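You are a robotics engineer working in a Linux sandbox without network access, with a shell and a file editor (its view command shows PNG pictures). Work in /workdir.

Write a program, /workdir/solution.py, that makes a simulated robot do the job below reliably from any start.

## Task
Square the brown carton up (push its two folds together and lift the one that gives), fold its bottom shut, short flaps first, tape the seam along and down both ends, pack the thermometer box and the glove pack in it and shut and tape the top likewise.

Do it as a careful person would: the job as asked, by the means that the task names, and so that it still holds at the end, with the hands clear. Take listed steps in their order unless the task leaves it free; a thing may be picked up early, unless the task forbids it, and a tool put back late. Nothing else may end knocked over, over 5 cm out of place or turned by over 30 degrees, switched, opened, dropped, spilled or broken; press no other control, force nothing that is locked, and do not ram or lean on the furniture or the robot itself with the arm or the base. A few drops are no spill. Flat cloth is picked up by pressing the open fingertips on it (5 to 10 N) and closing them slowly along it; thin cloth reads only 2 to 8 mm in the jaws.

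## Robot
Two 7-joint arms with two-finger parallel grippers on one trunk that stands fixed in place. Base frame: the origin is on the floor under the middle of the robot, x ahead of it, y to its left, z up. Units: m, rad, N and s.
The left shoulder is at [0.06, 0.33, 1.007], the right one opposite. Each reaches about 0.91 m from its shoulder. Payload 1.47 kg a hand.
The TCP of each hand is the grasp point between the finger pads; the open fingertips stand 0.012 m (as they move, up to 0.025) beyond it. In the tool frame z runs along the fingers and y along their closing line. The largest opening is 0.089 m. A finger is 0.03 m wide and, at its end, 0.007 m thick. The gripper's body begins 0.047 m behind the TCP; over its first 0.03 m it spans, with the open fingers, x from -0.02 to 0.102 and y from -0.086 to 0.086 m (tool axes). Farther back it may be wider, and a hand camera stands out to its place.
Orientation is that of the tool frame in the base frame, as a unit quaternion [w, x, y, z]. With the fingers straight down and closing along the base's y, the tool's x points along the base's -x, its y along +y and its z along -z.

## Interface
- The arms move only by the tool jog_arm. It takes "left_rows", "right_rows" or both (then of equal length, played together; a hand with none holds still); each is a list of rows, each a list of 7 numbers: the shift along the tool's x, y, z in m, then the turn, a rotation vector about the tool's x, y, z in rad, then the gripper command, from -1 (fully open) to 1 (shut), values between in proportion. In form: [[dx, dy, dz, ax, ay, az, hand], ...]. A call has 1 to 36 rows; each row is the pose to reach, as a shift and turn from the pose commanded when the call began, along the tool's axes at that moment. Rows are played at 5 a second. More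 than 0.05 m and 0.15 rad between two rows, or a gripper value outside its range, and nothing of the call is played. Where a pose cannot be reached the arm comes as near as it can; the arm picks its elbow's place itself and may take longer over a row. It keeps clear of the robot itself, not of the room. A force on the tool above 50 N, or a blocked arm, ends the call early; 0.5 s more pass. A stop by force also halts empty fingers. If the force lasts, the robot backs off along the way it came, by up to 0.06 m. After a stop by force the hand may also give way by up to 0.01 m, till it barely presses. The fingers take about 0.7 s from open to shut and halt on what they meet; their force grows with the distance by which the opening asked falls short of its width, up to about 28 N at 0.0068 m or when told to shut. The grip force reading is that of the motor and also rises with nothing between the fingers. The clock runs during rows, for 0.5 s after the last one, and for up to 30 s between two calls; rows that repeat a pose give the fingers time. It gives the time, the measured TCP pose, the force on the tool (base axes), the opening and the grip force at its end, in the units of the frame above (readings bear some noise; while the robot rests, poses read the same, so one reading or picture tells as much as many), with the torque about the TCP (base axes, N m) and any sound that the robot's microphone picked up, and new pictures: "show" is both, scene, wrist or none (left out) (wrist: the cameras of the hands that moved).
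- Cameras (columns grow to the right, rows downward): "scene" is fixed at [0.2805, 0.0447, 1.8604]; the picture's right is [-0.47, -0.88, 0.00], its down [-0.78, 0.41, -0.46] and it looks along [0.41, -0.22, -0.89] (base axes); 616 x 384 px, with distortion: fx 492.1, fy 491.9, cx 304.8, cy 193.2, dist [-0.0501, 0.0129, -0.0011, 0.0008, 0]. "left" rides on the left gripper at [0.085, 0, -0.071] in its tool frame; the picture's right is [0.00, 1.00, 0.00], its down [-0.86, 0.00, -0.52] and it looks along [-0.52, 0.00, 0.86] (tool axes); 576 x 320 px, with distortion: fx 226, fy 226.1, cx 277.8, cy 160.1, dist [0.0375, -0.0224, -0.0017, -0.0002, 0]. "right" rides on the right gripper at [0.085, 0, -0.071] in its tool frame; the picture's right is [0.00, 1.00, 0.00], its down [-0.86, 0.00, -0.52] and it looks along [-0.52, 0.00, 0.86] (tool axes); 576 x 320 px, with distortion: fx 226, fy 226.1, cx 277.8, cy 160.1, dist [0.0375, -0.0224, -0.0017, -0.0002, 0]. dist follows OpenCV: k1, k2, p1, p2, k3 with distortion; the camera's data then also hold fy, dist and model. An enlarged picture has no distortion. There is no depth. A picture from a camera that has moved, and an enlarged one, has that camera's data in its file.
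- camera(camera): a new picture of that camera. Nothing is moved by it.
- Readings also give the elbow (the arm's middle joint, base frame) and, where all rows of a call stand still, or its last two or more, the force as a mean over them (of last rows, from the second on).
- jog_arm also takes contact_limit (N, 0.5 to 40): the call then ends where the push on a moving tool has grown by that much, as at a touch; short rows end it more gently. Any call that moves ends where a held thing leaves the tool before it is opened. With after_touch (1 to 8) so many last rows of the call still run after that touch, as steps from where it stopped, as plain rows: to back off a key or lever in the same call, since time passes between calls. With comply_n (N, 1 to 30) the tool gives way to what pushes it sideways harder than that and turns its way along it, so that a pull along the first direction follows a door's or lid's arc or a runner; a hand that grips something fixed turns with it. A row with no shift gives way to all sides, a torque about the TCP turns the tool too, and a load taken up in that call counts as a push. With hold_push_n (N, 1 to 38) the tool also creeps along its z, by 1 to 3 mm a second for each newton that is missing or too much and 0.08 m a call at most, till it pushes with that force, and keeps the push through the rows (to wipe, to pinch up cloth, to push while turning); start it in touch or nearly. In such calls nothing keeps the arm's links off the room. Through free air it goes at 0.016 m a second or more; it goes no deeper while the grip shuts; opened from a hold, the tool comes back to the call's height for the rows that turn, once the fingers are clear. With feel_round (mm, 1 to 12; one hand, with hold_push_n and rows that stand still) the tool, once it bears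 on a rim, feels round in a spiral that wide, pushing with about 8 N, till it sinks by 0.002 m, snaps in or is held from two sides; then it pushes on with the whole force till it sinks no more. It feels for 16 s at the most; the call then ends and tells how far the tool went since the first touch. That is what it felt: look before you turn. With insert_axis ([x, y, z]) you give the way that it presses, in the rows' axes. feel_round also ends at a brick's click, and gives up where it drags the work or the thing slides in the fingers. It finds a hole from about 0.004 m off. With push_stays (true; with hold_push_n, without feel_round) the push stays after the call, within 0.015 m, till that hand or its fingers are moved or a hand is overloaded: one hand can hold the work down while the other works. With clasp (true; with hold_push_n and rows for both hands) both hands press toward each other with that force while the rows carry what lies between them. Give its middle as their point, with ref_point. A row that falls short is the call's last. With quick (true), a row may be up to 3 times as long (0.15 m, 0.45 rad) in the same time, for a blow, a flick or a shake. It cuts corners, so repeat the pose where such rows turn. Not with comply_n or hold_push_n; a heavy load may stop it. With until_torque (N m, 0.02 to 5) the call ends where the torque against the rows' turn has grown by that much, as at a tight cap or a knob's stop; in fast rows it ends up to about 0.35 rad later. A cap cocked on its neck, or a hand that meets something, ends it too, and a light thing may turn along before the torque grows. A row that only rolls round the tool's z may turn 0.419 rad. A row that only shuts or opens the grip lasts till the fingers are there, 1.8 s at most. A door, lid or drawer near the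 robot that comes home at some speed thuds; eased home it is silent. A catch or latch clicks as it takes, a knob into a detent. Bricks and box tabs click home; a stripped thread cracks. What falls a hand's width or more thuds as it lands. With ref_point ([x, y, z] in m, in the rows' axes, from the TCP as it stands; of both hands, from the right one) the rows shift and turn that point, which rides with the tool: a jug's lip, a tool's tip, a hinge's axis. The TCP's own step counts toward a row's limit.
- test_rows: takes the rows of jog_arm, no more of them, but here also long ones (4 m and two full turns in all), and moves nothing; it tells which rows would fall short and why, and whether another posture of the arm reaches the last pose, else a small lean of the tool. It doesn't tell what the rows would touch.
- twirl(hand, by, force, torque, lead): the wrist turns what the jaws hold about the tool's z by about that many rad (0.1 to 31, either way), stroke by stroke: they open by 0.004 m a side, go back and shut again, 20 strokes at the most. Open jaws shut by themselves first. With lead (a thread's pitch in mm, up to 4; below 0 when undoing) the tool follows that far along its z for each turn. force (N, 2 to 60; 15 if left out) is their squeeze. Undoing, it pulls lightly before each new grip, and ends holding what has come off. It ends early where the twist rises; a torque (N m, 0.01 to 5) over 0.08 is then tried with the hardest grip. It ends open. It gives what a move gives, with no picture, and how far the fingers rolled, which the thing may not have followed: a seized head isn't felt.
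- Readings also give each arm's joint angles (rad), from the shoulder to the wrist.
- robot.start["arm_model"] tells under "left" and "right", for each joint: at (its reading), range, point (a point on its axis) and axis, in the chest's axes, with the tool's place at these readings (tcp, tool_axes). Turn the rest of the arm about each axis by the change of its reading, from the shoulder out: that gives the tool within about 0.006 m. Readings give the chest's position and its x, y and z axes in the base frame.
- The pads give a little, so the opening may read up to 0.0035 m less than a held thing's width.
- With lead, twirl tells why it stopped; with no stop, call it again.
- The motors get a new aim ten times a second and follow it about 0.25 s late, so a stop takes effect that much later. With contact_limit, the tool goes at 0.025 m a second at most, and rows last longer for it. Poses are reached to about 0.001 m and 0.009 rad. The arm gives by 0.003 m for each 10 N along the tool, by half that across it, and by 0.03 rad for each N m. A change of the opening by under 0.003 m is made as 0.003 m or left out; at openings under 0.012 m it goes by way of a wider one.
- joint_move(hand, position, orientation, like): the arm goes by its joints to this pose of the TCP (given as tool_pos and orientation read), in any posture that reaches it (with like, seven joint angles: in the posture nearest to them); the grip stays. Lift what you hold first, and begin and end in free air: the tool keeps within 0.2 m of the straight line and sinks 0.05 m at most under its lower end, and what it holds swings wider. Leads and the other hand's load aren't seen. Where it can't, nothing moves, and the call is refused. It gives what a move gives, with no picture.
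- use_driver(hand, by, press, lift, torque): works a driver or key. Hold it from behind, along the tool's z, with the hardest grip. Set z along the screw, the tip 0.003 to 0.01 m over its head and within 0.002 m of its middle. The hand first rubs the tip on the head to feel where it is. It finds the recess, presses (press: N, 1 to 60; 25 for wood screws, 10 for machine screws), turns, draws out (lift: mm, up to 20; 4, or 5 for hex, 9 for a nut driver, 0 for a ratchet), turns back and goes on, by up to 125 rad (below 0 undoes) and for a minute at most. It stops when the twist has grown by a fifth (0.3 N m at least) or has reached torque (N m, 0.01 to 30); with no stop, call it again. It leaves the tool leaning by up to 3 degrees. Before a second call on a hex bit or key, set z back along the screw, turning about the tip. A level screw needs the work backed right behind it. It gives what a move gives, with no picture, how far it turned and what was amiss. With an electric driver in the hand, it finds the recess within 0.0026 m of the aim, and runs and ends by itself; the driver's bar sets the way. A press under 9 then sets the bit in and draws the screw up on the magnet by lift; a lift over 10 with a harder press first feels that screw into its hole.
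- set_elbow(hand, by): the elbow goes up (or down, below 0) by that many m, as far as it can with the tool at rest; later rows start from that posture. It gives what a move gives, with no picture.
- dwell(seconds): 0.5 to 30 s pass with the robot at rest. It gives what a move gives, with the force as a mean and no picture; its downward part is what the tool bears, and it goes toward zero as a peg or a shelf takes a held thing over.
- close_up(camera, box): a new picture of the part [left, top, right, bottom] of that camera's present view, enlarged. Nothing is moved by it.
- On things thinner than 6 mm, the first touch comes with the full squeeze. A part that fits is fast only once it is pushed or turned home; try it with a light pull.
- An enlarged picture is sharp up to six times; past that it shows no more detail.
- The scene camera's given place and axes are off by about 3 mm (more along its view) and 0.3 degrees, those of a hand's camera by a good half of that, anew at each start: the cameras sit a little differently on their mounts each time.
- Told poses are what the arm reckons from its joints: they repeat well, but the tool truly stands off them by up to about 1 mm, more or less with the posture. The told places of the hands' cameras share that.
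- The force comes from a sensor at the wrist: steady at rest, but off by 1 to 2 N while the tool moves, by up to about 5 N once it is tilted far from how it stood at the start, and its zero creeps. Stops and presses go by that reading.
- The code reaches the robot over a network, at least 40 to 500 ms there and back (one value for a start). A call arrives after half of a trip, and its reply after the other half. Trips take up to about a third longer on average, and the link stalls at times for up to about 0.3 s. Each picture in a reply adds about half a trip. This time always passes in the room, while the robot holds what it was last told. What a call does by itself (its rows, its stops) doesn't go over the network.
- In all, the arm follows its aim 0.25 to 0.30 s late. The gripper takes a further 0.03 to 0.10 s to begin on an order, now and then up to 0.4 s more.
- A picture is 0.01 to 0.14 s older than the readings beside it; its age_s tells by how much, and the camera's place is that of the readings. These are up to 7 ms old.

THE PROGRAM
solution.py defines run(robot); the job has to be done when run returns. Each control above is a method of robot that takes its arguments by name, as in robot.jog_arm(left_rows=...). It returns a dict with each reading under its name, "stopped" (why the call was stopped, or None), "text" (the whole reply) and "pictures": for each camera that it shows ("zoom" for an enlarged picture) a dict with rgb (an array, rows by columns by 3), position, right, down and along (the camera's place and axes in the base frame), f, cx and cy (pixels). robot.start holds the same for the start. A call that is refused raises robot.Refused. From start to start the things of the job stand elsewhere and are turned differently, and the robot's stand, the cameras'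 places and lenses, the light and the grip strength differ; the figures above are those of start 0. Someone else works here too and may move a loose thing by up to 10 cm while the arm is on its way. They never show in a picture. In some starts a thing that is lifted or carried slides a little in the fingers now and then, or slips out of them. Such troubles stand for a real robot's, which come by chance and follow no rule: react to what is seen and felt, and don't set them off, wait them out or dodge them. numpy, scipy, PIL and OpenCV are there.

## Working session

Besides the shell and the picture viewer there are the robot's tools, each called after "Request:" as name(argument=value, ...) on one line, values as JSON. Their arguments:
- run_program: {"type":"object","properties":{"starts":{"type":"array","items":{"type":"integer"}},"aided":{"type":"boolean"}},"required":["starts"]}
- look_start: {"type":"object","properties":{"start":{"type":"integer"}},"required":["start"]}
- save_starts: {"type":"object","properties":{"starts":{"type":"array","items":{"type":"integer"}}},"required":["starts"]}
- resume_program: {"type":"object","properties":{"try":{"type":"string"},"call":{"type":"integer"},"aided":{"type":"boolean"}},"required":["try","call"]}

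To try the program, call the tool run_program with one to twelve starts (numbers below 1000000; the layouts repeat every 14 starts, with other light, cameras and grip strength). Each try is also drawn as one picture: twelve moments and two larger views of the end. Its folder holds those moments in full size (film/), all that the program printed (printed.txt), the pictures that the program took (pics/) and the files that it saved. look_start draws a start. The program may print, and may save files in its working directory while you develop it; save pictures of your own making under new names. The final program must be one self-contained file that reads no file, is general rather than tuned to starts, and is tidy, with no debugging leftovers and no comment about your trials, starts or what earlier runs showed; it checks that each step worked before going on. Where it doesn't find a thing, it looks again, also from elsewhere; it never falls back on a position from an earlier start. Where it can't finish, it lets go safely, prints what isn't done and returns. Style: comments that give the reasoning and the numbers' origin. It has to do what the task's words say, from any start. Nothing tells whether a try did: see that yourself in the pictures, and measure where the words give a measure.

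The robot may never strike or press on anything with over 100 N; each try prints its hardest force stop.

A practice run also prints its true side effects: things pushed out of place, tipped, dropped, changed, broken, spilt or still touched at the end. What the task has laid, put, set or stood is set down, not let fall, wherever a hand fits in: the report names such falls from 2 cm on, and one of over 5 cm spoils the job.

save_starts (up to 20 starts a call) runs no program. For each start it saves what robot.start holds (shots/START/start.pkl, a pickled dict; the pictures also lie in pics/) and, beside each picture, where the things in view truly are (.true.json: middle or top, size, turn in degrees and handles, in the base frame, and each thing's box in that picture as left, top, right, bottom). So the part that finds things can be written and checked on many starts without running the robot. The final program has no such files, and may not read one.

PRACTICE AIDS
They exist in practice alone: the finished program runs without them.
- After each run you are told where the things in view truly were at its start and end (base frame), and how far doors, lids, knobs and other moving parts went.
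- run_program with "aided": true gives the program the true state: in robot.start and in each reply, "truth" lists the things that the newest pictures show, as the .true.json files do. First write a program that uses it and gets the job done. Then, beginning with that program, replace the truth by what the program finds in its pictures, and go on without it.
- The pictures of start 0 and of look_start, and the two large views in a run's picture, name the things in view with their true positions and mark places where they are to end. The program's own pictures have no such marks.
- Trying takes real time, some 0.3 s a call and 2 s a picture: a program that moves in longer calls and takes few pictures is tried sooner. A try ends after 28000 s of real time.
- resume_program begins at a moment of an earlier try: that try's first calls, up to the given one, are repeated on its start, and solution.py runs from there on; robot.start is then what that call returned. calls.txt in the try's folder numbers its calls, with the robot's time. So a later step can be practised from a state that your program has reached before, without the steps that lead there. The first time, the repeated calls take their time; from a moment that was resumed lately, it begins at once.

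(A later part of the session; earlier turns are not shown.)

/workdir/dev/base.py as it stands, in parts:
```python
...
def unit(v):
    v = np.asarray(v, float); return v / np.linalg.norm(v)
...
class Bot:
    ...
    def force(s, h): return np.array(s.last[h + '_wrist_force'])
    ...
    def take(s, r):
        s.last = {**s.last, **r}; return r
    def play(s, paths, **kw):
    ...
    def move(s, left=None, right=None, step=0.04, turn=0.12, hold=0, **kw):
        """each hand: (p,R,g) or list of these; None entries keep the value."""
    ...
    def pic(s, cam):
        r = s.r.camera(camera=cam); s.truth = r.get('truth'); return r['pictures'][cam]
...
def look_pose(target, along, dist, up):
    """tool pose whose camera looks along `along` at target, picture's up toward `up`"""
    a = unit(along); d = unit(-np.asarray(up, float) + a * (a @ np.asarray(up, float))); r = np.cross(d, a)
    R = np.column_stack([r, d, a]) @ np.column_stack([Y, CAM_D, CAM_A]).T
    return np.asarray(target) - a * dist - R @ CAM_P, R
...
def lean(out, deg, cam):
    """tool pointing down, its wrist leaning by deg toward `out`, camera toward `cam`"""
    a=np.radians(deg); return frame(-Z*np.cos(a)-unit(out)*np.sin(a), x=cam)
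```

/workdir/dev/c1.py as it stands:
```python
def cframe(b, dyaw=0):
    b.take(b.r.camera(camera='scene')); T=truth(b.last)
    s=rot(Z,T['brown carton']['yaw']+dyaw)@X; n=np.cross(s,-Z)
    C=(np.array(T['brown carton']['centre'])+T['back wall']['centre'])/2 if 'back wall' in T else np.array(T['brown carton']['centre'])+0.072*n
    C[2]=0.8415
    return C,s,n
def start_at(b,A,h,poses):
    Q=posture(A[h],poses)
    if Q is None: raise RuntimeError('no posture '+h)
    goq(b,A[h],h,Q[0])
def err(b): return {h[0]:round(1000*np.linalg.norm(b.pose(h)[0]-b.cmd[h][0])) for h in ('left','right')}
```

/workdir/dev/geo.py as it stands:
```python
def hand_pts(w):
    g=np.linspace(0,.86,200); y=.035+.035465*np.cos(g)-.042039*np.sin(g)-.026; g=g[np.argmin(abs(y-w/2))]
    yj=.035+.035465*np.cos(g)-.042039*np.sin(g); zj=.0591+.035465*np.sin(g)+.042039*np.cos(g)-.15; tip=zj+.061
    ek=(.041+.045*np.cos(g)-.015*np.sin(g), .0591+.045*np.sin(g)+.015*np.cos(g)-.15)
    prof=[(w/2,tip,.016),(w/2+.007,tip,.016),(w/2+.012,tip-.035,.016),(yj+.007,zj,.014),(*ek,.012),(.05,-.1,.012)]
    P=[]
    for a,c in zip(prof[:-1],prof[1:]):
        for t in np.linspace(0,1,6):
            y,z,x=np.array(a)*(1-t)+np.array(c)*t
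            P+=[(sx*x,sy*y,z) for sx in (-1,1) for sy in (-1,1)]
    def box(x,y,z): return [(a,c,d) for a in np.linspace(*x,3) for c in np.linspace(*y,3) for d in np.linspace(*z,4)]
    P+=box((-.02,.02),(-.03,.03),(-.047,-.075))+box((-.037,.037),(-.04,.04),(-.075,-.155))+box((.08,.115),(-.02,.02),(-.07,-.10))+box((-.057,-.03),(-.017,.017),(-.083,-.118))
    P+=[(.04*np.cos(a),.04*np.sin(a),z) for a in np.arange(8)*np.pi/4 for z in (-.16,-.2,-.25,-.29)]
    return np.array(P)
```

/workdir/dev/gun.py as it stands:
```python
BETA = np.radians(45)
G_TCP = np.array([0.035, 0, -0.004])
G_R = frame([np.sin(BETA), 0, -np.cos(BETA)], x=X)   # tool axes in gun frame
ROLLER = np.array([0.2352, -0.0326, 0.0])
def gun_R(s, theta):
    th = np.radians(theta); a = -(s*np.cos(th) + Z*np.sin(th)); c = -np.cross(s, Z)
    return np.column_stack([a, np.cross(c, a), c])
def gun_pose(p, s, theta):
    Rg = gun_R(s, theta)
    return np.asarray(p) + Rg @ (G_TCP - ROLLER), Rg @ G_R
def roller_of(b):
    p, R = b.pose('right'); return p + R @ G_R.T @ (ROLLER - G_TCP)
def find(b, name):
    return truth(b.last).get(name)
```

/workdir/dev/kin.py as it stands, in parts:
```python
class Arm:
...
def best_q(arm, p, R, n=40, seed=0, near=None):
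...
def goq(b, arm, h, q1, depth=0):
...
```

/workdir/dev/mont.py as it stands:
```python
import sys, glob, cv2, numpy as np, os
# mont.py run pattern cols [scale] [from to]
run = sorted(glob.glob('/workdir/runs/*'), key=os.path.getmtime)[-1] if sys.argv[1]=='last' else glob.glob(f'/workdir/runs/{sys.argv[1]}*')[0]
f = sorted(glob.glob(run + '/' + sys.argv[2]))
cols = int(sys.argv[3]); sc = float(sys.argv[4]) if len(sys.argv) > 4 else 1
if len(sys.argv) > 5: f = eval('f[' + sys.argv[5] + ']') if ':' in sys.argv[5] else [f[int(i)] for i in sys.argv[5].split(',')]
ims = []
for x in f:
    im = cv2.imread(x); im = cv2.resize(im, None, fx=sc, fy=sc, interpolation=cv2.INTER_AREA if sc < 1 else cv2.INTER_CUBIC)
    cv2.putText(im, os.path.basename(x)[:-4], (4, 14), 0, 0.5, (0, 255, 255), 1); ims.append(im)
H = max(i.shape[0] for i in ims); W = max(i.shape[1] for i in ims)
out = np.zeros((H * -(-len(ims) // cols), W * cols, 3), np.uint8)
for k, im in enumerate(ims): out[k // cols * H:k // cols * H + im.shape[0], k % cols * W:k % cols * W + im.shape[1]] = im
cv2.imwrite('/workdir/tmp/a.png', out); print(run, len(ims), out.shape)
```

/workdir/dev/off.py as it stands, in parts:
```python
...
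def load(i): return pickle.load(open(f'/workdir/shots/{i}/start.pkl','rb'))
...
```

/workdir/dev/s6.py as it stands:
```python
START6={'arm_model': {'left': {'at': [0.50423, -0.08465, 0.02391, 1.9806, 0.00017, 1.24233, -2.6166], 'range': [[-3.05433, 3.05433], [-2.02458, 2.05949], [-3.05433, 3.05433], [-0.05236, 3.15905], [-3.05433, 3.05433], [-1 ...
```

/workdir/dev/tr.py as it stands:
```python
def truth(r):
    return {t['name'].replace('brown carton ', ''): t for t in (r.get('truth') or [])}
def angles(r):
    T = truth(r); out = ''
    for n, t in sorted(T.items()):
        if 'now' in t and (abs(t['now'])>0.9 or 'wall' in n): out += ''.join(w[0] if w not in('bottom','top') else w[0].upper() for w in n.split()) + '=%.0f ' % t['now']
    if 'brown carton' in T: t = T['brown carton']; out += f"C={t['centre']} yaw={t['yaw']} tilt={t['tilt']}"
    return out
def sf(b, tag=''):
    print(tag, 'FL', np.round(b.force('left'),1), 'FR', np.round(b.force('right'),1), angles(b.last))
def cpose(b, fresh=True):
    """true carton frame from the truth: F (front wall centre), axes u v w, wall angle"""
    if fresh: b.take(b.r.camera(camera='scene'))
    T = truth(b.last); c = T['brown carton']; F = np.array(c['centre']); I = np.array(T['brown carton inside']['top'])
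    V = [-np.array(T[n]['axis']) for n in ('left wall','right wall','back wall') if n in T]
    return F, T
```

Request:
resume_program(try="034_start6", call=156, aided=true)

```text
start 6: the program ran to its end; ended at 392 s after 23 calls; force stops 0; side effects: pc gun is still touched; picture: runs/036_start6/film.png
truly, at the start (base frame, m): brown carton middle [0.618, -0.161, 0.722], turned -89.0 degrees; thermometer box middle [0.674, 0.044, 0.74], turned -2.0 degrees; brown carton inside top [0.574, -0.162, 0.793], turned -89.0 degrees; glove pack middle [0.681, 0.152, 0.739], turned 1.0 degrees; brown carton back bottom flap middle [0.535, -0.302, 0.731], turned to 0.0 degrees (shut 90.0, open 0.0); brown carton front bottom flap middle [0.532, -0.163, 0.722], turned to 0.0 degrees (shut 90.0, open 0.0); brown carton left bottom flap middle [0.535, -0.127, 0.728], turned to 0.0 degrees (shut 90.0, open 0.0); pleated filter middle [0.65, 0.25, 0.731], turned 180.0 degrees; brown carton back wall middle [0.621, -0.301, 0.731], turned to 178.0 degrees (shut 90.0, open 0.0); brown carton left wall middle [0.617, -0.126, 0.728], turned to 2.0 degrees (shut 90.0, open 0.0); pleated filter middle [0.65, 0.335, 0.731], turned 180.0 degrees; filter cover middle [0.745, 0.243, 0.732], turned 180.0 degrees; brown carton left top flap middle [0.7, -0.124, 0.728], turned to 0.0 degrees (shut 90.0, open 0.0)
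truly, at the end (base frame, m): brown carton middle [0.619, -0.063, 0.841], turned 161.0 degrees; thermometer box middle [0.674, 0.044, 0.74], turned -2.0 degrees; brown carton inside top [0.596, -0.131, 0.886], turned 161.0 degrees; glove pack middle [0.681, 0.152, 0.739], turned 1.0 degrees; red tape gun middle [0.422, -0.075, 1.042], turned -23.0 degrees; brown carton right wall middle [0.498, -0.097, 0.841], turned to 92.5 degrees (shut 90.0, open 0.0); brown carton right bottom flap middle [0.532, -0.107, 0.888], turned to 90.0 degrees (shut 90.0, open 0.0); brown carton right top flap middle [0.498, -0.097, 0.759], turned to -0.0 degrees (shut 90.0, open 0.0); brown carton front bottom flap middle [0.607, -0.097, 0.892], turned to 90.3 degrees (shut 90.0, open 0.0); brown carton front top flap middle [0.619, -0.063, 0.755], turned to -0.1 degrees (shut 90.0, open 0.0); brown carton back bottom flap middle [0.589, -0.167, 0.892], turned to 90.1 degrees (shut 90.0, open 0.0); brown carton back wall middle [0.578, -0.201, 0.841], turned to 87.5 degrees (shut 90.0, open 0.0); brown carton left bottom flap middle [0.665, -0.157, 0.888], turned to 90.0 degrees (shut 90.0, open 0.0); brown carton left wall middle [0.699, -0.167, 0.841], turned to 92.5 degrees (shut 90.0, open 0.0); pleated filter middle [0.65, 0.25, 0.731], turned 180.0 degrees; pleated filter middle [0.65, 0.335, 0.731], turned 180.0 degrees
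truly, parts that move: brown carton back bottom flap turns from 90 (shut) to 0 (open) degrees: 0 at the start, 0 to 90.3 on the way, 90.1 at the end; brown carton front bottom flap turns from 90 (shut) to 0 (open) degrees: 0 at the start, 0 to 90.3 on the way, 90.3 at the end; brown carton left bottom flap turns from 90 (shut) to 0 (open) degrees: 0 at the start, 0 to 90 on the way, 90 at the end; brown carton back wall turns from 90 (shut) to 0 (open) degrees: 178 at the start, 87.4 to 178 on the way, 87.5 at the end; brown carton left wall turns from 90 (shut) to 0 (open) degrees: 2 at the start, 2 to 92.6 on the way, 92.5 at the end; brown carton left top flap turns from 90 (shut) to 0 (open) degrees: 0 at the start, 0 to 0 on the way, 0 at the end; brown carton right bottom flap turns from 90 (shut) to 0 (open) degrees: 90 at the start, 90 to 90 on the way, 90 at the end; brown carton right wall turns from 90 (shut) to 0 (open) degrees: 92.6 at the start, 92.5 to 92.6 on the way, 92.5 at the end
hold [10.6 -2.1 25. ] [-0.7  0.1  8.7] [-9. -2.  9.] C=[0.619, -0.067, 0.841] yaw=160.0 [('heard', 'rip')]
(0.06, 0.004, 60) [ 9.6 -1.5 24.6] [ 0.2 -0.1  6.8] [58. -3.  9.] C=[0.619, -0.067, 0.841] yaw=160.0 [('heard', 'rip, rip, rip, rip')]
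(0.105, 0.004, 42) [ 8.9 -1.2 24.3] [0.4 0.7 7.5] [105.   0.   9.] C=[0.619, -0.067, 0.841] yaw=160.0 [('heard', 'rip, rip')]
(0.115, -0.005, 42) [ 5.4 -0.7 23.2] [0.7 0.4 0.1] [118.  -1.  -8.] C=[0.621, -0.067, 0.841] yaw=160.0 [('heard', 'rip, rip')]
(0.114, -0.025, 42) [ 5.2 -0.6 23.1] [ 2.8  0.4 -0.1] [117.  -1. -29.] C=[0.621, -0.067, 0.841] yaw=160.0 [('heard', 'rip, rip')]
(0.114, -0.05, 42) [ 5.  -0.7 23. ] [ 2.6  0.3 -0.1] [117.  -0. -53.] C=[0.621, -0.067, 0.841] yaw=160.0 [('heard', 'rip, rip')]
(0.114, -0.05, 50) [ 4.9 -1.  23. ] [ 3.8  0.1 -0.4] [118.  -2. -54.] C=[0.622, -0.067, 0.841] yaw=160.0 [('heard', 'snap')]
(0.117, -0.05, 57) [ 4.7 -0.8 23. ] [ 3.6 -0.1 -0.3] [121.  -1. -53.] C=[0.622, -0.067, 0.841] yaw=160.0 [('heard', 'snap')]
(0.12, -0.05, 65) [ 4.1 -0.7 22.5] [5.9 0.2 4.3] [125.  -1. -50.] C=[0.622, -0.067, 0.841] yaw=160.0 [('heard', 'snap')]
off [ 4.5 -0.9 23. ] [ 0.6 -0.2  0.2] [141.  -1. -51.] C=[0.622, -0.067, 0.841] yaw=160.0 [('heard', 'snap')]
```

```bash
cd /workdir; python3 dev/mont.py last 'pics/*.png' 2 0.9 1:
```

```text
/workdir/runs/036_start6 5 (864, 1036, 3)
```

View /workdir/tmp/a.png

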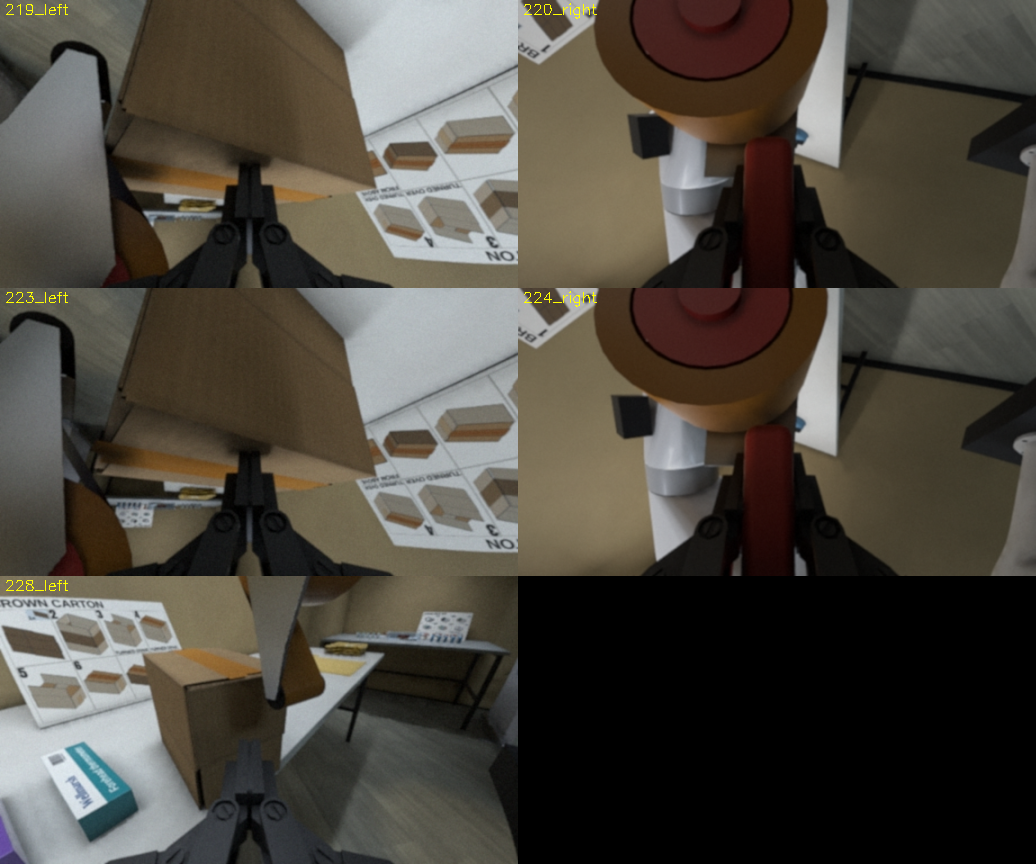

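```bash
cd /workdir; python3 - <<'EOF'
import cv2,numpy as np
a=cv2.imread('runs/036_start6/pics/228_left.png')[60:270,140:380]; a=cv2.resize(a,None,fx=3,fy=3,interpolation=cv2.INTER_CUBIC); a=np.clip(a*2.0,0,255).astype(np.uint8)
f=cv2.imread('runs/036_start6/film.png'); print(f.shape)
f=f[int(f.shape[0]*0.6):]; f=cv2.resize(f,None,fx=1100/f.shape[1],fy=1100/f.shape[1])
o=np.zeros((a.shape[0]+f.shape[0],1100,3),np.uint8); o[:a.shape[0],:a.shape[1]]=a; o[a.shape[0]:]=f; cv2.imwrite('tmp/a.png',o)
EOF
```

```text
(1000, 1280, 3)
```

View /workdir/tmp/a.png

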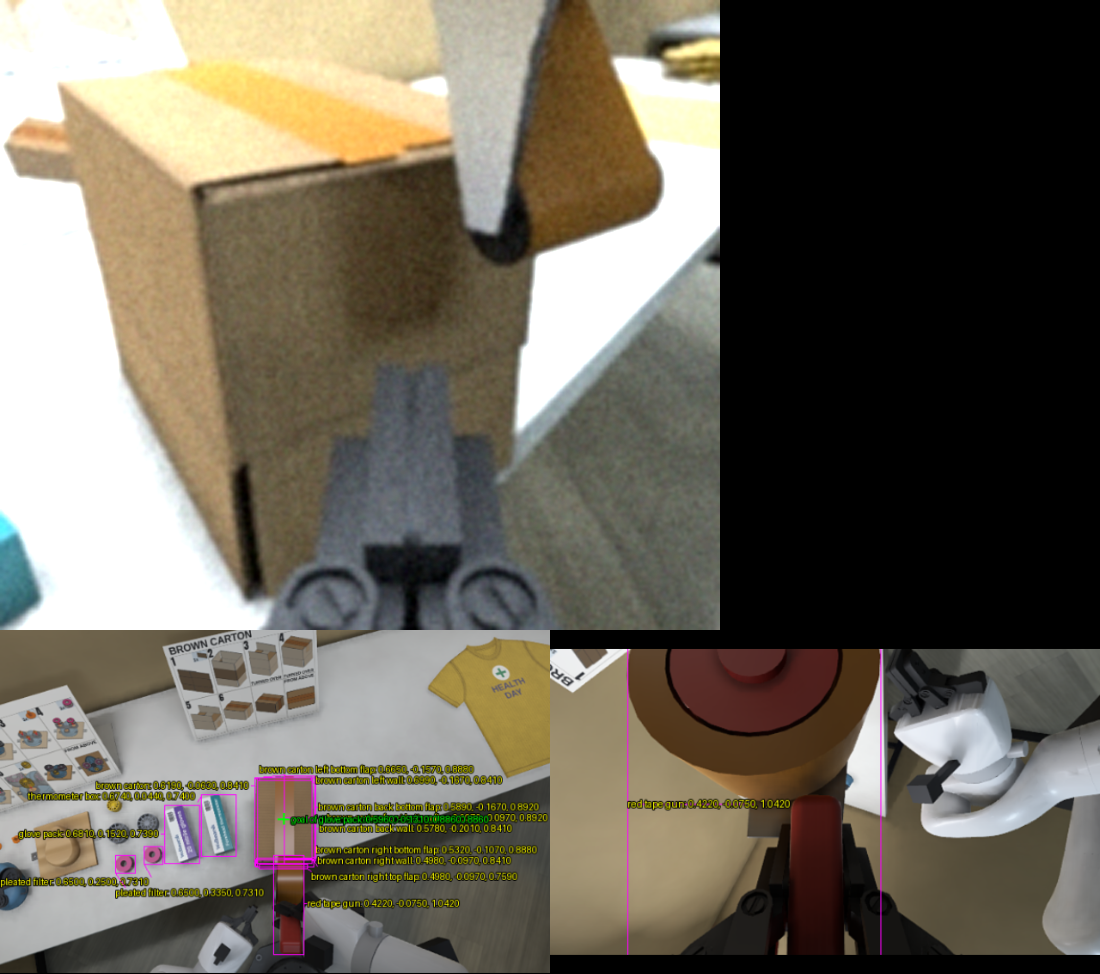

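```bash
cd /workdir/dev; python3 - <<'EOF'
s=open('base.py').read()
s=s.replace("s.last = {**s.last, **r}; return r","s.last = {**s.last, 'heard': None, **r}; return r")
open('base.py','w').write(s)
EOF
sed -n 157,172p ../runs/036_start6/calls.txt | tr '\n' ';'
cat > e23.py <<'EOF'
def main(robot):
    b = Bot(robot); A = {h:Arm(START6, h) for h in ('left','right')}
    C,s,n=cframe(b,1); top=0.896; C[2]=0
    f0={'left':np.array([0.3,0,0]),'right':b.force('right')-7.5*Z}
    def rep(tag):
        r=roller_of(b)-C-top*Z
        print(tag,*[np.round([(b.force(h)-f0[h])@k for k in (s,n,Z)],1) for h in ('left','right')],np.round([1000*r@k for k in (s,n,Z)]),angles(b.last)[-42:-8],b.last['heard'])
    P=lambda x,z,th: gun_pose(C+x*s+(top+z)*Z,s,th)
    b.cmd['right']=P(.105,.004,42)
    for w in (((.112,.0,42),(.112,-.008,42)),((.112,-.018,42),),((.110,-.018,42),(.110,-.03,42)),((.108,-.03,42),(.108,-.042,42)),((.106,-.042,42),(.106,-.054,42)),((.106,-.066,42),),((.110,-.066,50),),((.114,-.066,57),)):
        b.move(right=[P(*k) for k in w],step=0.006,turn=0.05,hold=2); rep(w[-1])
    b.move(right=P(.14,-.066,57),step=0.006,hold=2); rep('off')
    b.move(right=P(.17,.05,65),step=0.01,hold=2); b.move(left=(b.cmd['left'][0]+0.05*Z,)); 
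    b.move(left=look_pose(C+0.85*Z+0.11*s,-s+0.7*n-0.3*Z,0.22,Z)); b.pic('left')
EOF
./mk.sh base.py kin.py tr.py gun.py s6.py c1.py geo.py e23.py tail.py
```

```text
157 337.4 s camera;158 339.2 s jog_arm;159 341.5 s jog_arm;160 348.2 s jog_arm;161 349.9 s jog_arm;162 352.3 s jog_arm;163 359.6 s jog_arm;164 364.7 s jog_arm;165 366.8 s jog_arm;166 368.9 s jog_arm;167 371.2 s jog_arm;168 373.4 s jog_arm;169 375.5 s jog_arm;170 377.8 s jog_arm;171 378.1 s camera;172 378.5 s camera;
```

Request:
resume_program(try="036_start6", call=164, aided=true)

```text
start 6: the program ran to its end; ended at 393 s after 14 calls; force stops 1, the hardest at 52 N; side effects: pc gun is still touched; pc carton front bottom is still touched; picture: runs/037_start6/film.png
truly, at the start (base frame, m): brown carton middle [0.618, -0.161, 0.722], turned -89.0 degrees; thermometer box middle [0.674, 0.044, 0.74], turned -2.0 degrees; brown carton inside top [0.574, -0.162, 0.793], turned -89.0 degrees; glove pack middle [0.681, 0.152, 0.739], turned 1.0 degrees; brown carton back bottom flap middle [0.535, -0.302, 0.731], turned to 0.0 degrees (shut 90.0, open 0.0); brown carton front bottom flap middle [0.532, -0.163, 0.722], turned to 0.0 degrees (shut 90.0, open 0.0); brown carton left bottom flap middle [0.535, -0.127, 0.728], turned to 0.0 degrees (shut 90.0, open 0.0); pleated filter middle [0.65, 0.25, 0.731], turned 180.0 degrees; brown carton back wall middle [0.621, -0.301, 0.731], turned to 178.0 degrees (shut 90.0, open 0.0); brown carton left wall middle [0.617, -0.126, 0.728], turned to 2.0 degrees (shut 90.0, open 0.0); pleated filter middle [0.65, 0.335, 0.731], turned 180.0 degrees; filter cover middle [0.745, 0.243, 0.732], turned 180.0 degrees; brown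 carton left top flap middle [0.7, -0.124, 0.728], turned to 0.0 degrees (shut 90.0, open 0.0)
truly, at the end (base frame, m): brown carton middle [0.595, -0.068, 0.849], turned 153.0 degrees; thermometer box middle [0.674, 0.044, 0.74], turned -2.0 degrees; brown carton inside top [0.559, -0.131, 0.892], turned 153.0 degrees; glove pack middle [0.681, 0.152, 0.739], turned 1.0 degrees; brown carton right bottom flap middle [0.499, -0.098, 0.889], turned to 90.0 degrees (shut 90.0, open 0.0); red tape gun middle [0.421, -0.077, 1.094], turned -32.0 degrees; brown carton right wall middle [0.47, -0.084, 0.839], turned to 92.5 degrees (shut 90.0, open 0.0); brown carton front bottom flap middle [0.575, -0.099, 0.899], turned to 90.3 degrees (shut 90.0, open 0.0); brown carton back bottom flap middle [0.547, -0.166, 0.897], turned to 90.1 degrees (shut 90.0, open 0.0); brown carton right top flap middle [0.478, -0.085, 0.757], turned to 1.3 degrees (shut 90.0, open 0.0); brown carton back wall middle [0.535, -0.198, 0.846], turned to 87.5 degrees (shut 90.0, open 0.0); brown carton front top flap middle [0.602, -0.069, 0.763], turned to 0.5 degrees (shut 90.0, open 0.0); brown carton left bottom flap middle [0.623, -0.166, 0.9], turned to 90.0 degrees (shut 90.0, open 0.0); brown carton left wall middle [0.66, -0.182, 0.856], turned to 92.5 degrees (shut 90.0, open 0.0); pleated filter middle [0.65, 0.25, 0.731], turned 180.0 degrees; filter cover middle [0.745, 0.243, 0.732], turned 180.0 degrees
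truly, parts that move: brown carton back bottom flap turns from 90 (shut) to 0 (open) degrees: 0 at the start, 0 to 90.3 on the way, 90.1 at the end; brown carton front bottom flap turns from 90 (shut) to 0 (open) degrees: 0 at the start, 0 to 90.3 on the way, 90.3 at the end; brown carton left bottom flap turns from 90 (shut) to 0 (open) degrees: 0 at the start, 0 to 90 on the way, 90 at the end; brown carton back wall turns from 90 (shut) to 0 (open) degrees: 178 at the start, 87.4 to 178 on the way, 87.5 at the end; brown carton left wall turns from 90 (shut) to 0 (open) degrees: 2 at the start, 2 to 92.6 on the way, 92.5 at the end; brown carton left top flap turns from 90 (shut) to 0 (open) degrees: 0 at the start, 0 to 0 on the way, 0 at the end; brown carton right bottom flap turns from 90 (shut) to 0 (open) degrees: 90 at the start, 90 to 90 on the way, 90 at the end; brown carton right wall turns from 90 (shut) to 0 (open) degrees: 92.6 at the start, 92.5 to 92.6 on the way, 92.5 at the end
(0.112, -0.008, 42) [ 4.5 -0.6 23.5] [ 3.2 -0.3 -0.2] [117.  -1. -13.] C=[0.622, -0.067, 0.841] yaw=160.0 rip
(0.112, -0.018, 42) [ 4.5 -0.6 23.5] [ 3.2 -0.4 -0.2] [117.  -1. -23.] C=[0.622, -0.067, 0.841] yaw=160.0 None
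(0.11, -0.03, 42) [ 3.9 -0.6 23.3] [ 3.7 -0.4  0.2] [117.  -1. -35.] C=[0.622, -0.067, 0.841] yaw=160.0 rip
(0.108, -0.042, 42) [ 3.2 -0.4 23.1] [ 4.8 -0.6  0.9] [116.  -2. -47.] C=[0.622, -0.067, 0.841] yaw=160.0 rip
(0.106, -0.054, 42) [ 2.4 -0.3 22.9] [ 5.5 -0.2  0.6] [115.  -1. -59.] C=[0.623, -0.067, 0.841] yaw=161.0 None
(0.106, -0.066, 42) [ 2.3 -0.2 22.9] [ 5.5 -0.5  0.7] [115.  -1. -72.] C=[0.623, -0.067, 0.841] yaw=161.0 None
(0.11, -0.066, 50) [ 0.8 -0.2 22.5] [ 7.9 -0.8  2.7] [118.  -4. -68.] C=[0.623, -0.067, 0.841] yaw=161.0 None
(0.114, -0.066, 57) [-1.4 -0.2 21.7] [12.  -0.2  6.6] [125.  -5. -66.] C=[0.624, -0.067, 0.841] yaw=161.0 None
off [-0.3 -0.3 22.1] [ 0.1 -0.4  0. ] [142.  -2. -69.] C=[0.624, -0.067, 0.841] yaw=161.0 None
STOP stopped in row 17 (left hand): the force on the tool passed its limit
```

```bash
cd /workdir; python3 dev/mont.py last 'pics/*left.png' 1 1.5 -1:; python3 -c "
import cv2,numpy as np
a=cv2.imread('tmp/a.png'); cv2.imwrite('tmp/a.png',np.clip(a*1.8,0,255).astype(np.uint8))"
```

```text
/workdir/runs/037_start6 1 (480, 864, 3)
```

View /workdir/tmp/a.png

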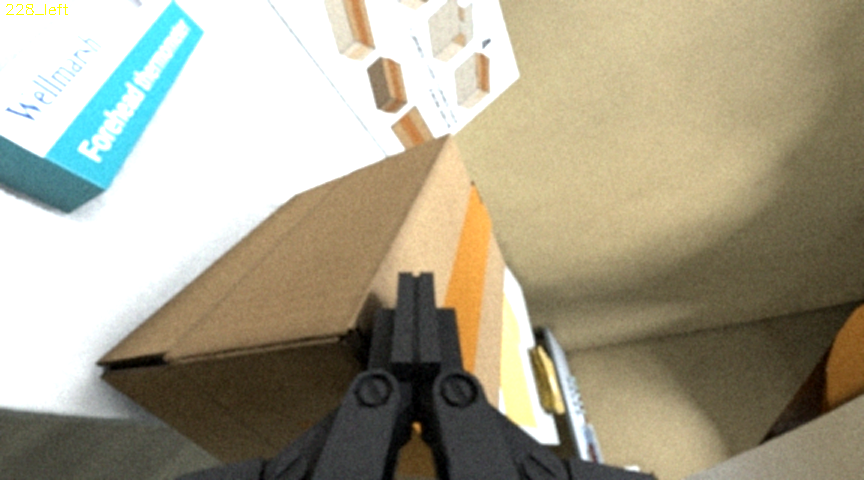

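```bash
cd /workdir/dev; cat > e24.py <<'EOF'
def main(robot):
    b = Bot(robot); A = {h:Arm(START6, h) for h in ('left','right')}
    C,s,n=cframe(b,0); top=0.896; C[2]=0; C=C+0.004*s
    f0={'left':np.array([0.3,0,0]),'right':b.force('right')-5.5*s}
    def rep(tag):
        r=roller_of(b)-C-top*Z
        print(tag,np.round([(b.force('right')-f0['right'])@k for k in (s,n,Z)],1),np.round([1000*r@k for k in (s,n,Z)]),b.last['heard'])
    P=lambda x,z,th: gun_pose(C+x*s+(top+z)*Z,s,th)
    b.cmd['right']=P(.106,-.066,42)
    for w in (((.106,-.08,42),),((.112,-.08,47),),((.114,-.08,52),),((.118,-.08,57),),((.13,-.08,57),),((.15,-.08,57),),((.17,-.06,57),),((.19,0,57),),((.19,.08,65),)):
        b.move(right=[P(*k) for k in w],step=0.006,turn=0.05,hold=2); rep(w[-1])
    b.move(right=(P(0,.12,88)[0]+0.2*n,P(0,0,88)[1])); rep('away')
    b.move(left=(b.cmd['left'][0]+0.05*Z,)); b.move(left=(b.cmd['left'][0]+0.05*Z+0.15*s-0.05*n,))
    p,R=look_pose(C+0.85*Z+0.11*s,-s+0.3*n-0.6*Z,0.26,Z); goq(b,A['left'],'left',best_q(A['left'],p,R)); b.pic('left')
EOF
./mk.sh base.py kin.py tr.py gun.py s6.py c1.py geo.py e24.py tail.py
```

```text
(no output)
```

Request:
resume_program(try="037_start6", call=171, aided=true)

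```text
start 6: the program ran to its end; ended at 411 s after 15 calls; force stops 0; side effects: pc gun is still touched; picture: runs/038_start6/film.png
truly, at the start (base frame, m): brown carton middle [0.618, -0.161, 0.722], turned -89.0 degrees; thermometer box middle [0.674, 0.044, 0.74], turned -2.0 degrees; brown carton inside top [0.574, -0.162, 0.793], turned -89.0 degrees; glove pack middle [0.681, 0.152, 0.739], turned 1.0 degrees; brown carton back bottom flap middle [0.535, -0.302, 0.731], turned to 0.0 degrees (shut 90.0, open 0.0); brown carton front bottom flap middle [0.532, -0.163, 0.722], turned to 0.0 degrees (shut 90.0, open 0.0); brown carton left bottom flap middle [0.535, -0.127, 0.728], turned to 0.0 degrees (shut 90.0, open 0.0); pleated filter middle [0.65, 0.25, 0.731], turned 180.0 degrees; brown carton back wall middle [0.621, -0.301, 0.731], turned to 178.0 degrees (shut 90.0, open 0.0); brown carton left wall middle [0.617, -0.126, 0.728], turned to 2.0 degrees (shut 90.0, open 0.0); pleated filter middle [0.65, 0.335, 0.731], turned 180.0 degrees; filter cover middle [0.745, 0.243, 0.732], turned 180.0 degrees; brown carton left top flap middle [0.7, -0.124, 0.728], turned to 0.0 degrees (shut 90.0, open 0.0)
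truly, at the end (base frame, m): brown carton middle [0.619, -0.064, 0.841], turned 161.0 degrees; thermometer box middle [0.674, 0.044, 0.74], turned -2.0 degrees; brown carton inside top [0.596, -0.132, 0.886], turned 161.0 degrees; glove pack middle [0.681, 0.152, 0.739], turned 1.0 degrees; red tape gun middle [0.575, -0.336, 1.157], turned -40.0 degrees; brown carton right wall middle [0.498, -0.099, 0.841], turned to 92.5 degrees (shut 90.0, open 0.0); brown carton right bottom flap middle [0.532, -0.109, 0.888], turned to 90.0 degrees (shut 90.0, open 0.0); brown carton right top flap middle [0.498, -0.099, 0.759], turned to -0.0 degrees (shut 90.0, open 0.0); brown carton front bottom flap middle [0.608, -0.098, 0.892], turned to 90.3 degrees (shut 90.0, open 0.0); brown carton back bottom flap middle [0.591, -0.168, 0.892], turned to 90.0 degrees (shut 90.0, open 0.0); brown carton back wall middle [0.579, -0.202, 0.841], turned to 87.5 degrees (shut 90.0, open 0.0); brown carton front top flap middle [0.619, -0.064, 0.755], turned to 0.2 degrees (shut 90.0, open 0.0); brown carton back top flap middle [0.579, -0.202, 0.755], turned to 0.5 degrees (shut 90.0, open 0.0); brown carton left bottom flap middle [0.666, -0.157, 0.888], turned to 90.0 degrees (shut 90.0, open 0.0); brown carton left wall middle [0.701, -0.167, 0.841], turned to 92.5 degrees (shut 90.0, open 0.0); pleated filter middle [0.65, 0.25, 0.731], turned 180.0 degrees
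truly, parts that move: brown carton back bottom flap turns from 90 (shut) to 0 (open) degrees: 0 at the start, 0 to 90.3 on the way, 90 at the end; brown carton front bottom flap turns from 90 (shut) to 0 (open) degrees: 0 at the start, 0 to 90.3 on the way, 90.3 at the end; brown carton left bottom flap turns from 90 (shut) to 0 (open) degrees: 0 at the start, 0 to 90 on the way, 90 at the end; brown carton back wall turns from 90 (shut) to 0 (open) degrees: 178 at the start, 87.5 to 178 on the way, 87.5 at the end; brown carton left wall turns from 90 (shut) to 0 (open) degrees: 2 at the start, 2 to 92.5 on the way, 92.5 at the end; brown carton left top flap turns from 90 (shut) to 0 (open) degrees: 0 at the start, 0 to 0 on the way, 0 at the end; brown carton right bottom flap turns from 90 (shut) to 0 (open) degrees: 90 at the start, 90 to 90 on the way, 90 at the end; brown carton right wall turns from 90 (shut) to 0 (open) degrees: 92.5 at the start, 92.5 to 92.5 on the way, 92.5 at the end
(0.106, -0.08, 42) [ 7.4 -0.1  1.3] [114.  -2. -82.] None
(0.112, -0.08, 47) [ 7.9 -0.3  1.9] [120.  -3. -82.] None
(0.114, -0.08, 52) [12.5 -0.1  4.6] [125.  -4. -80.] None
(0.118, -0.08, 57) [15.1  0.3  7.8] [130.  -4. -78.] None
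(0.13, -0.08, 57) [ 1.1  0.2 -0.2] [132.   0. -82.] None
(0.15, -0.08, 57) [ 0.5 -0.3 -0.7] [152.   0. -83.] None
(0.17, -0.06, 57) [ 0.4 -0.2 -1.1] [173.   0. -63.] None
(0.19, 0, 57) [ 0.2 -0.2 -0.9] [193.   0.  -3.] snap
(0.19, 0.08, 65) [ 0.6 -0.1 -0.8] [192.   0.  78.] None
away [-0.1 -0.7 -0.2] [ -1. 199. 119.] None
```

```bash
cd /workdir; python3 dev/mont.py last 'pics/*left.png' 1 1.5 -1:; python3 -c "
import cv2,numpy as np
a=cv2.imread('tmp/a.png'); cv2.imwrite('tmp/a.png',np.clip(a*1.6,0,255).astype(np.uint8))"
```

```text
/workdir/runs/038_start6 1 (480, 864, 3)
```

View /workdir/tmp/a.png

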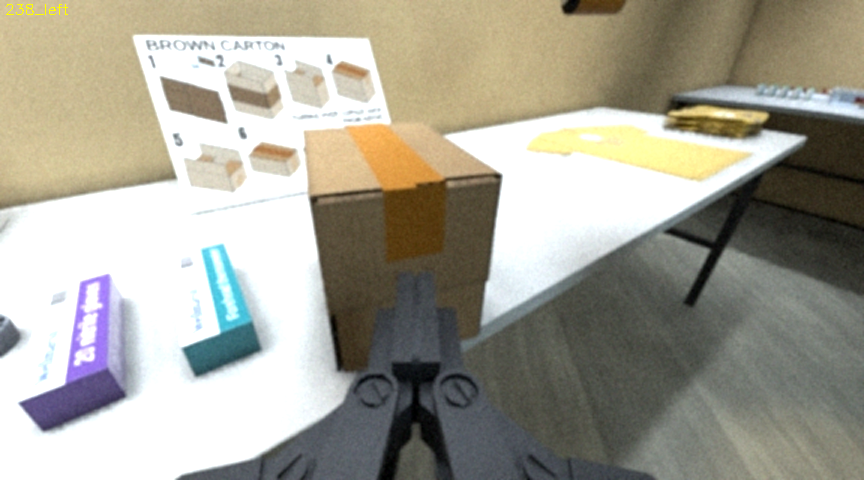

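```bash
cd /workdir
python3 - <<'EOF'
import json,glob
for k in range(14):
    T={}
    for f in sorted(glob.glob(f'/workdir/shots/{k}/pics/*.true.json')):
        j=json.load(open(f)); j=j if isinstance(j,list) else j.get('things',j)
        for t in j: T.setdefault(t['name'],t)
    g=lambda n:(f"({T[n]['centre'][0]:.3f},{T[n]['centre'][1]:.3f}) {T[n]['yaw']:5.0f}" if n in T else '--')
    cam=json.load(open(glob.glob(f'/workdir/shots/{k}/pics/*scene.json')[0]))
    print(k,'C',g('brown carton'),'T',g('thermometer box'),'G',g('glove pack'),'gun',g('red tape gun'),'cam',[round(x,2) for x in cam['position']], round(T['thermometer box']['centre'][2],3))
EOF
python3 - <<'EOF'
import cv2,glob,numpy as np
ims=[cv2.imread(glob.glob(f'/workdir/shots/{k}/pics/*scene.png')[0]) for k in (0,1,3,5,9,12)]
cv2.imwrite('/workdir/tmp/a.png',np.vstack([np.hstack(ims[i:i+2]) for i in (0,2,4)]))
EOF
```

```text
0 C -- T (0.760,0.000)   -21 G (0.741,0.105)     0 gun -- cam [0.28, 0.04, 1.86] 0.74
1 C (0.667,-0.218)   -78 T (0.790,-0.027)     3 G (0.735,0.070)    -7 gun -- cam [0.48, 0.04, 1.69] 0.74
2 C -- T (0.753,0.037)    -5 G (0.705,0.139)    -2 gun -- cam [0.35, -0.06, 1.85] 0.74
3 C (0.701,-0.203)  -117 T (0.724,-0.011)     2 G (0.624,0.112)     0 gun -- cam [0.24, 0.11, 1.86] 0.74
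4 C (0.687,-0.147)   -87 T (0.649,0.009)     4 G (0.721,0.098)     6 gun -- cam [0.52, -0.39, 1.63] 0.74
5 C (0.641,-0.154)   -77 T (0.730,0.013)    -6 G (0.664,0.148)   -27 gun -- cam [0.54, -0.41, 1.72] 0.74
6 C (0.618,-0.161)   -89 T (0.674,0.044)    -2 G (0.681,0.152)     1 gun -- cam [0.43, -0.04, 1.7] 0.74
7 C (0.670,-0.139)   -87 T (0.728,0.040)     4 G (0.642,0.145)   -11 gun -- cam [0.38, 0.01, 1.65] 0.74
8 C (0.686,-0.155)  -102 T (0.790,0.020)     9 G (0.709,0.128)    -3 gun (0.736,-0.562)    -5 cam [0.54, -0.21, 1.71] 0.74
9 C (0.660,-0.183)   -70 T (0.758,0.021)   -20 G (0.666,0.140)   -11 gun -- cam [0.46, -0.15, 1.7] 0.74
10 C (0.604,-0.160)   -90 T (0.718,0.023)     9 G (0.602,0.130)    18 gun -- cam [0.46, -0.05, 1.71] 0.74
11 C -- T (0.630,0.018)   -16 G (0.759,0.149)   -15 gun -- cam [0.35, 0.11, 1.86] 0.74
12 C (0.673,-0.177)   -89 T (0.717,-0.015)    -2 G (0.607,0.127)     5 gun -- cam [0.57, -0.69, 1.51] 0.74
13 C (0.661,-0.192)   -71 T (0.783,-0.018)    -6 G (0.729,0.118)   -26 gun -- cam [0.51, -0.02, 1.7] 0.74
```

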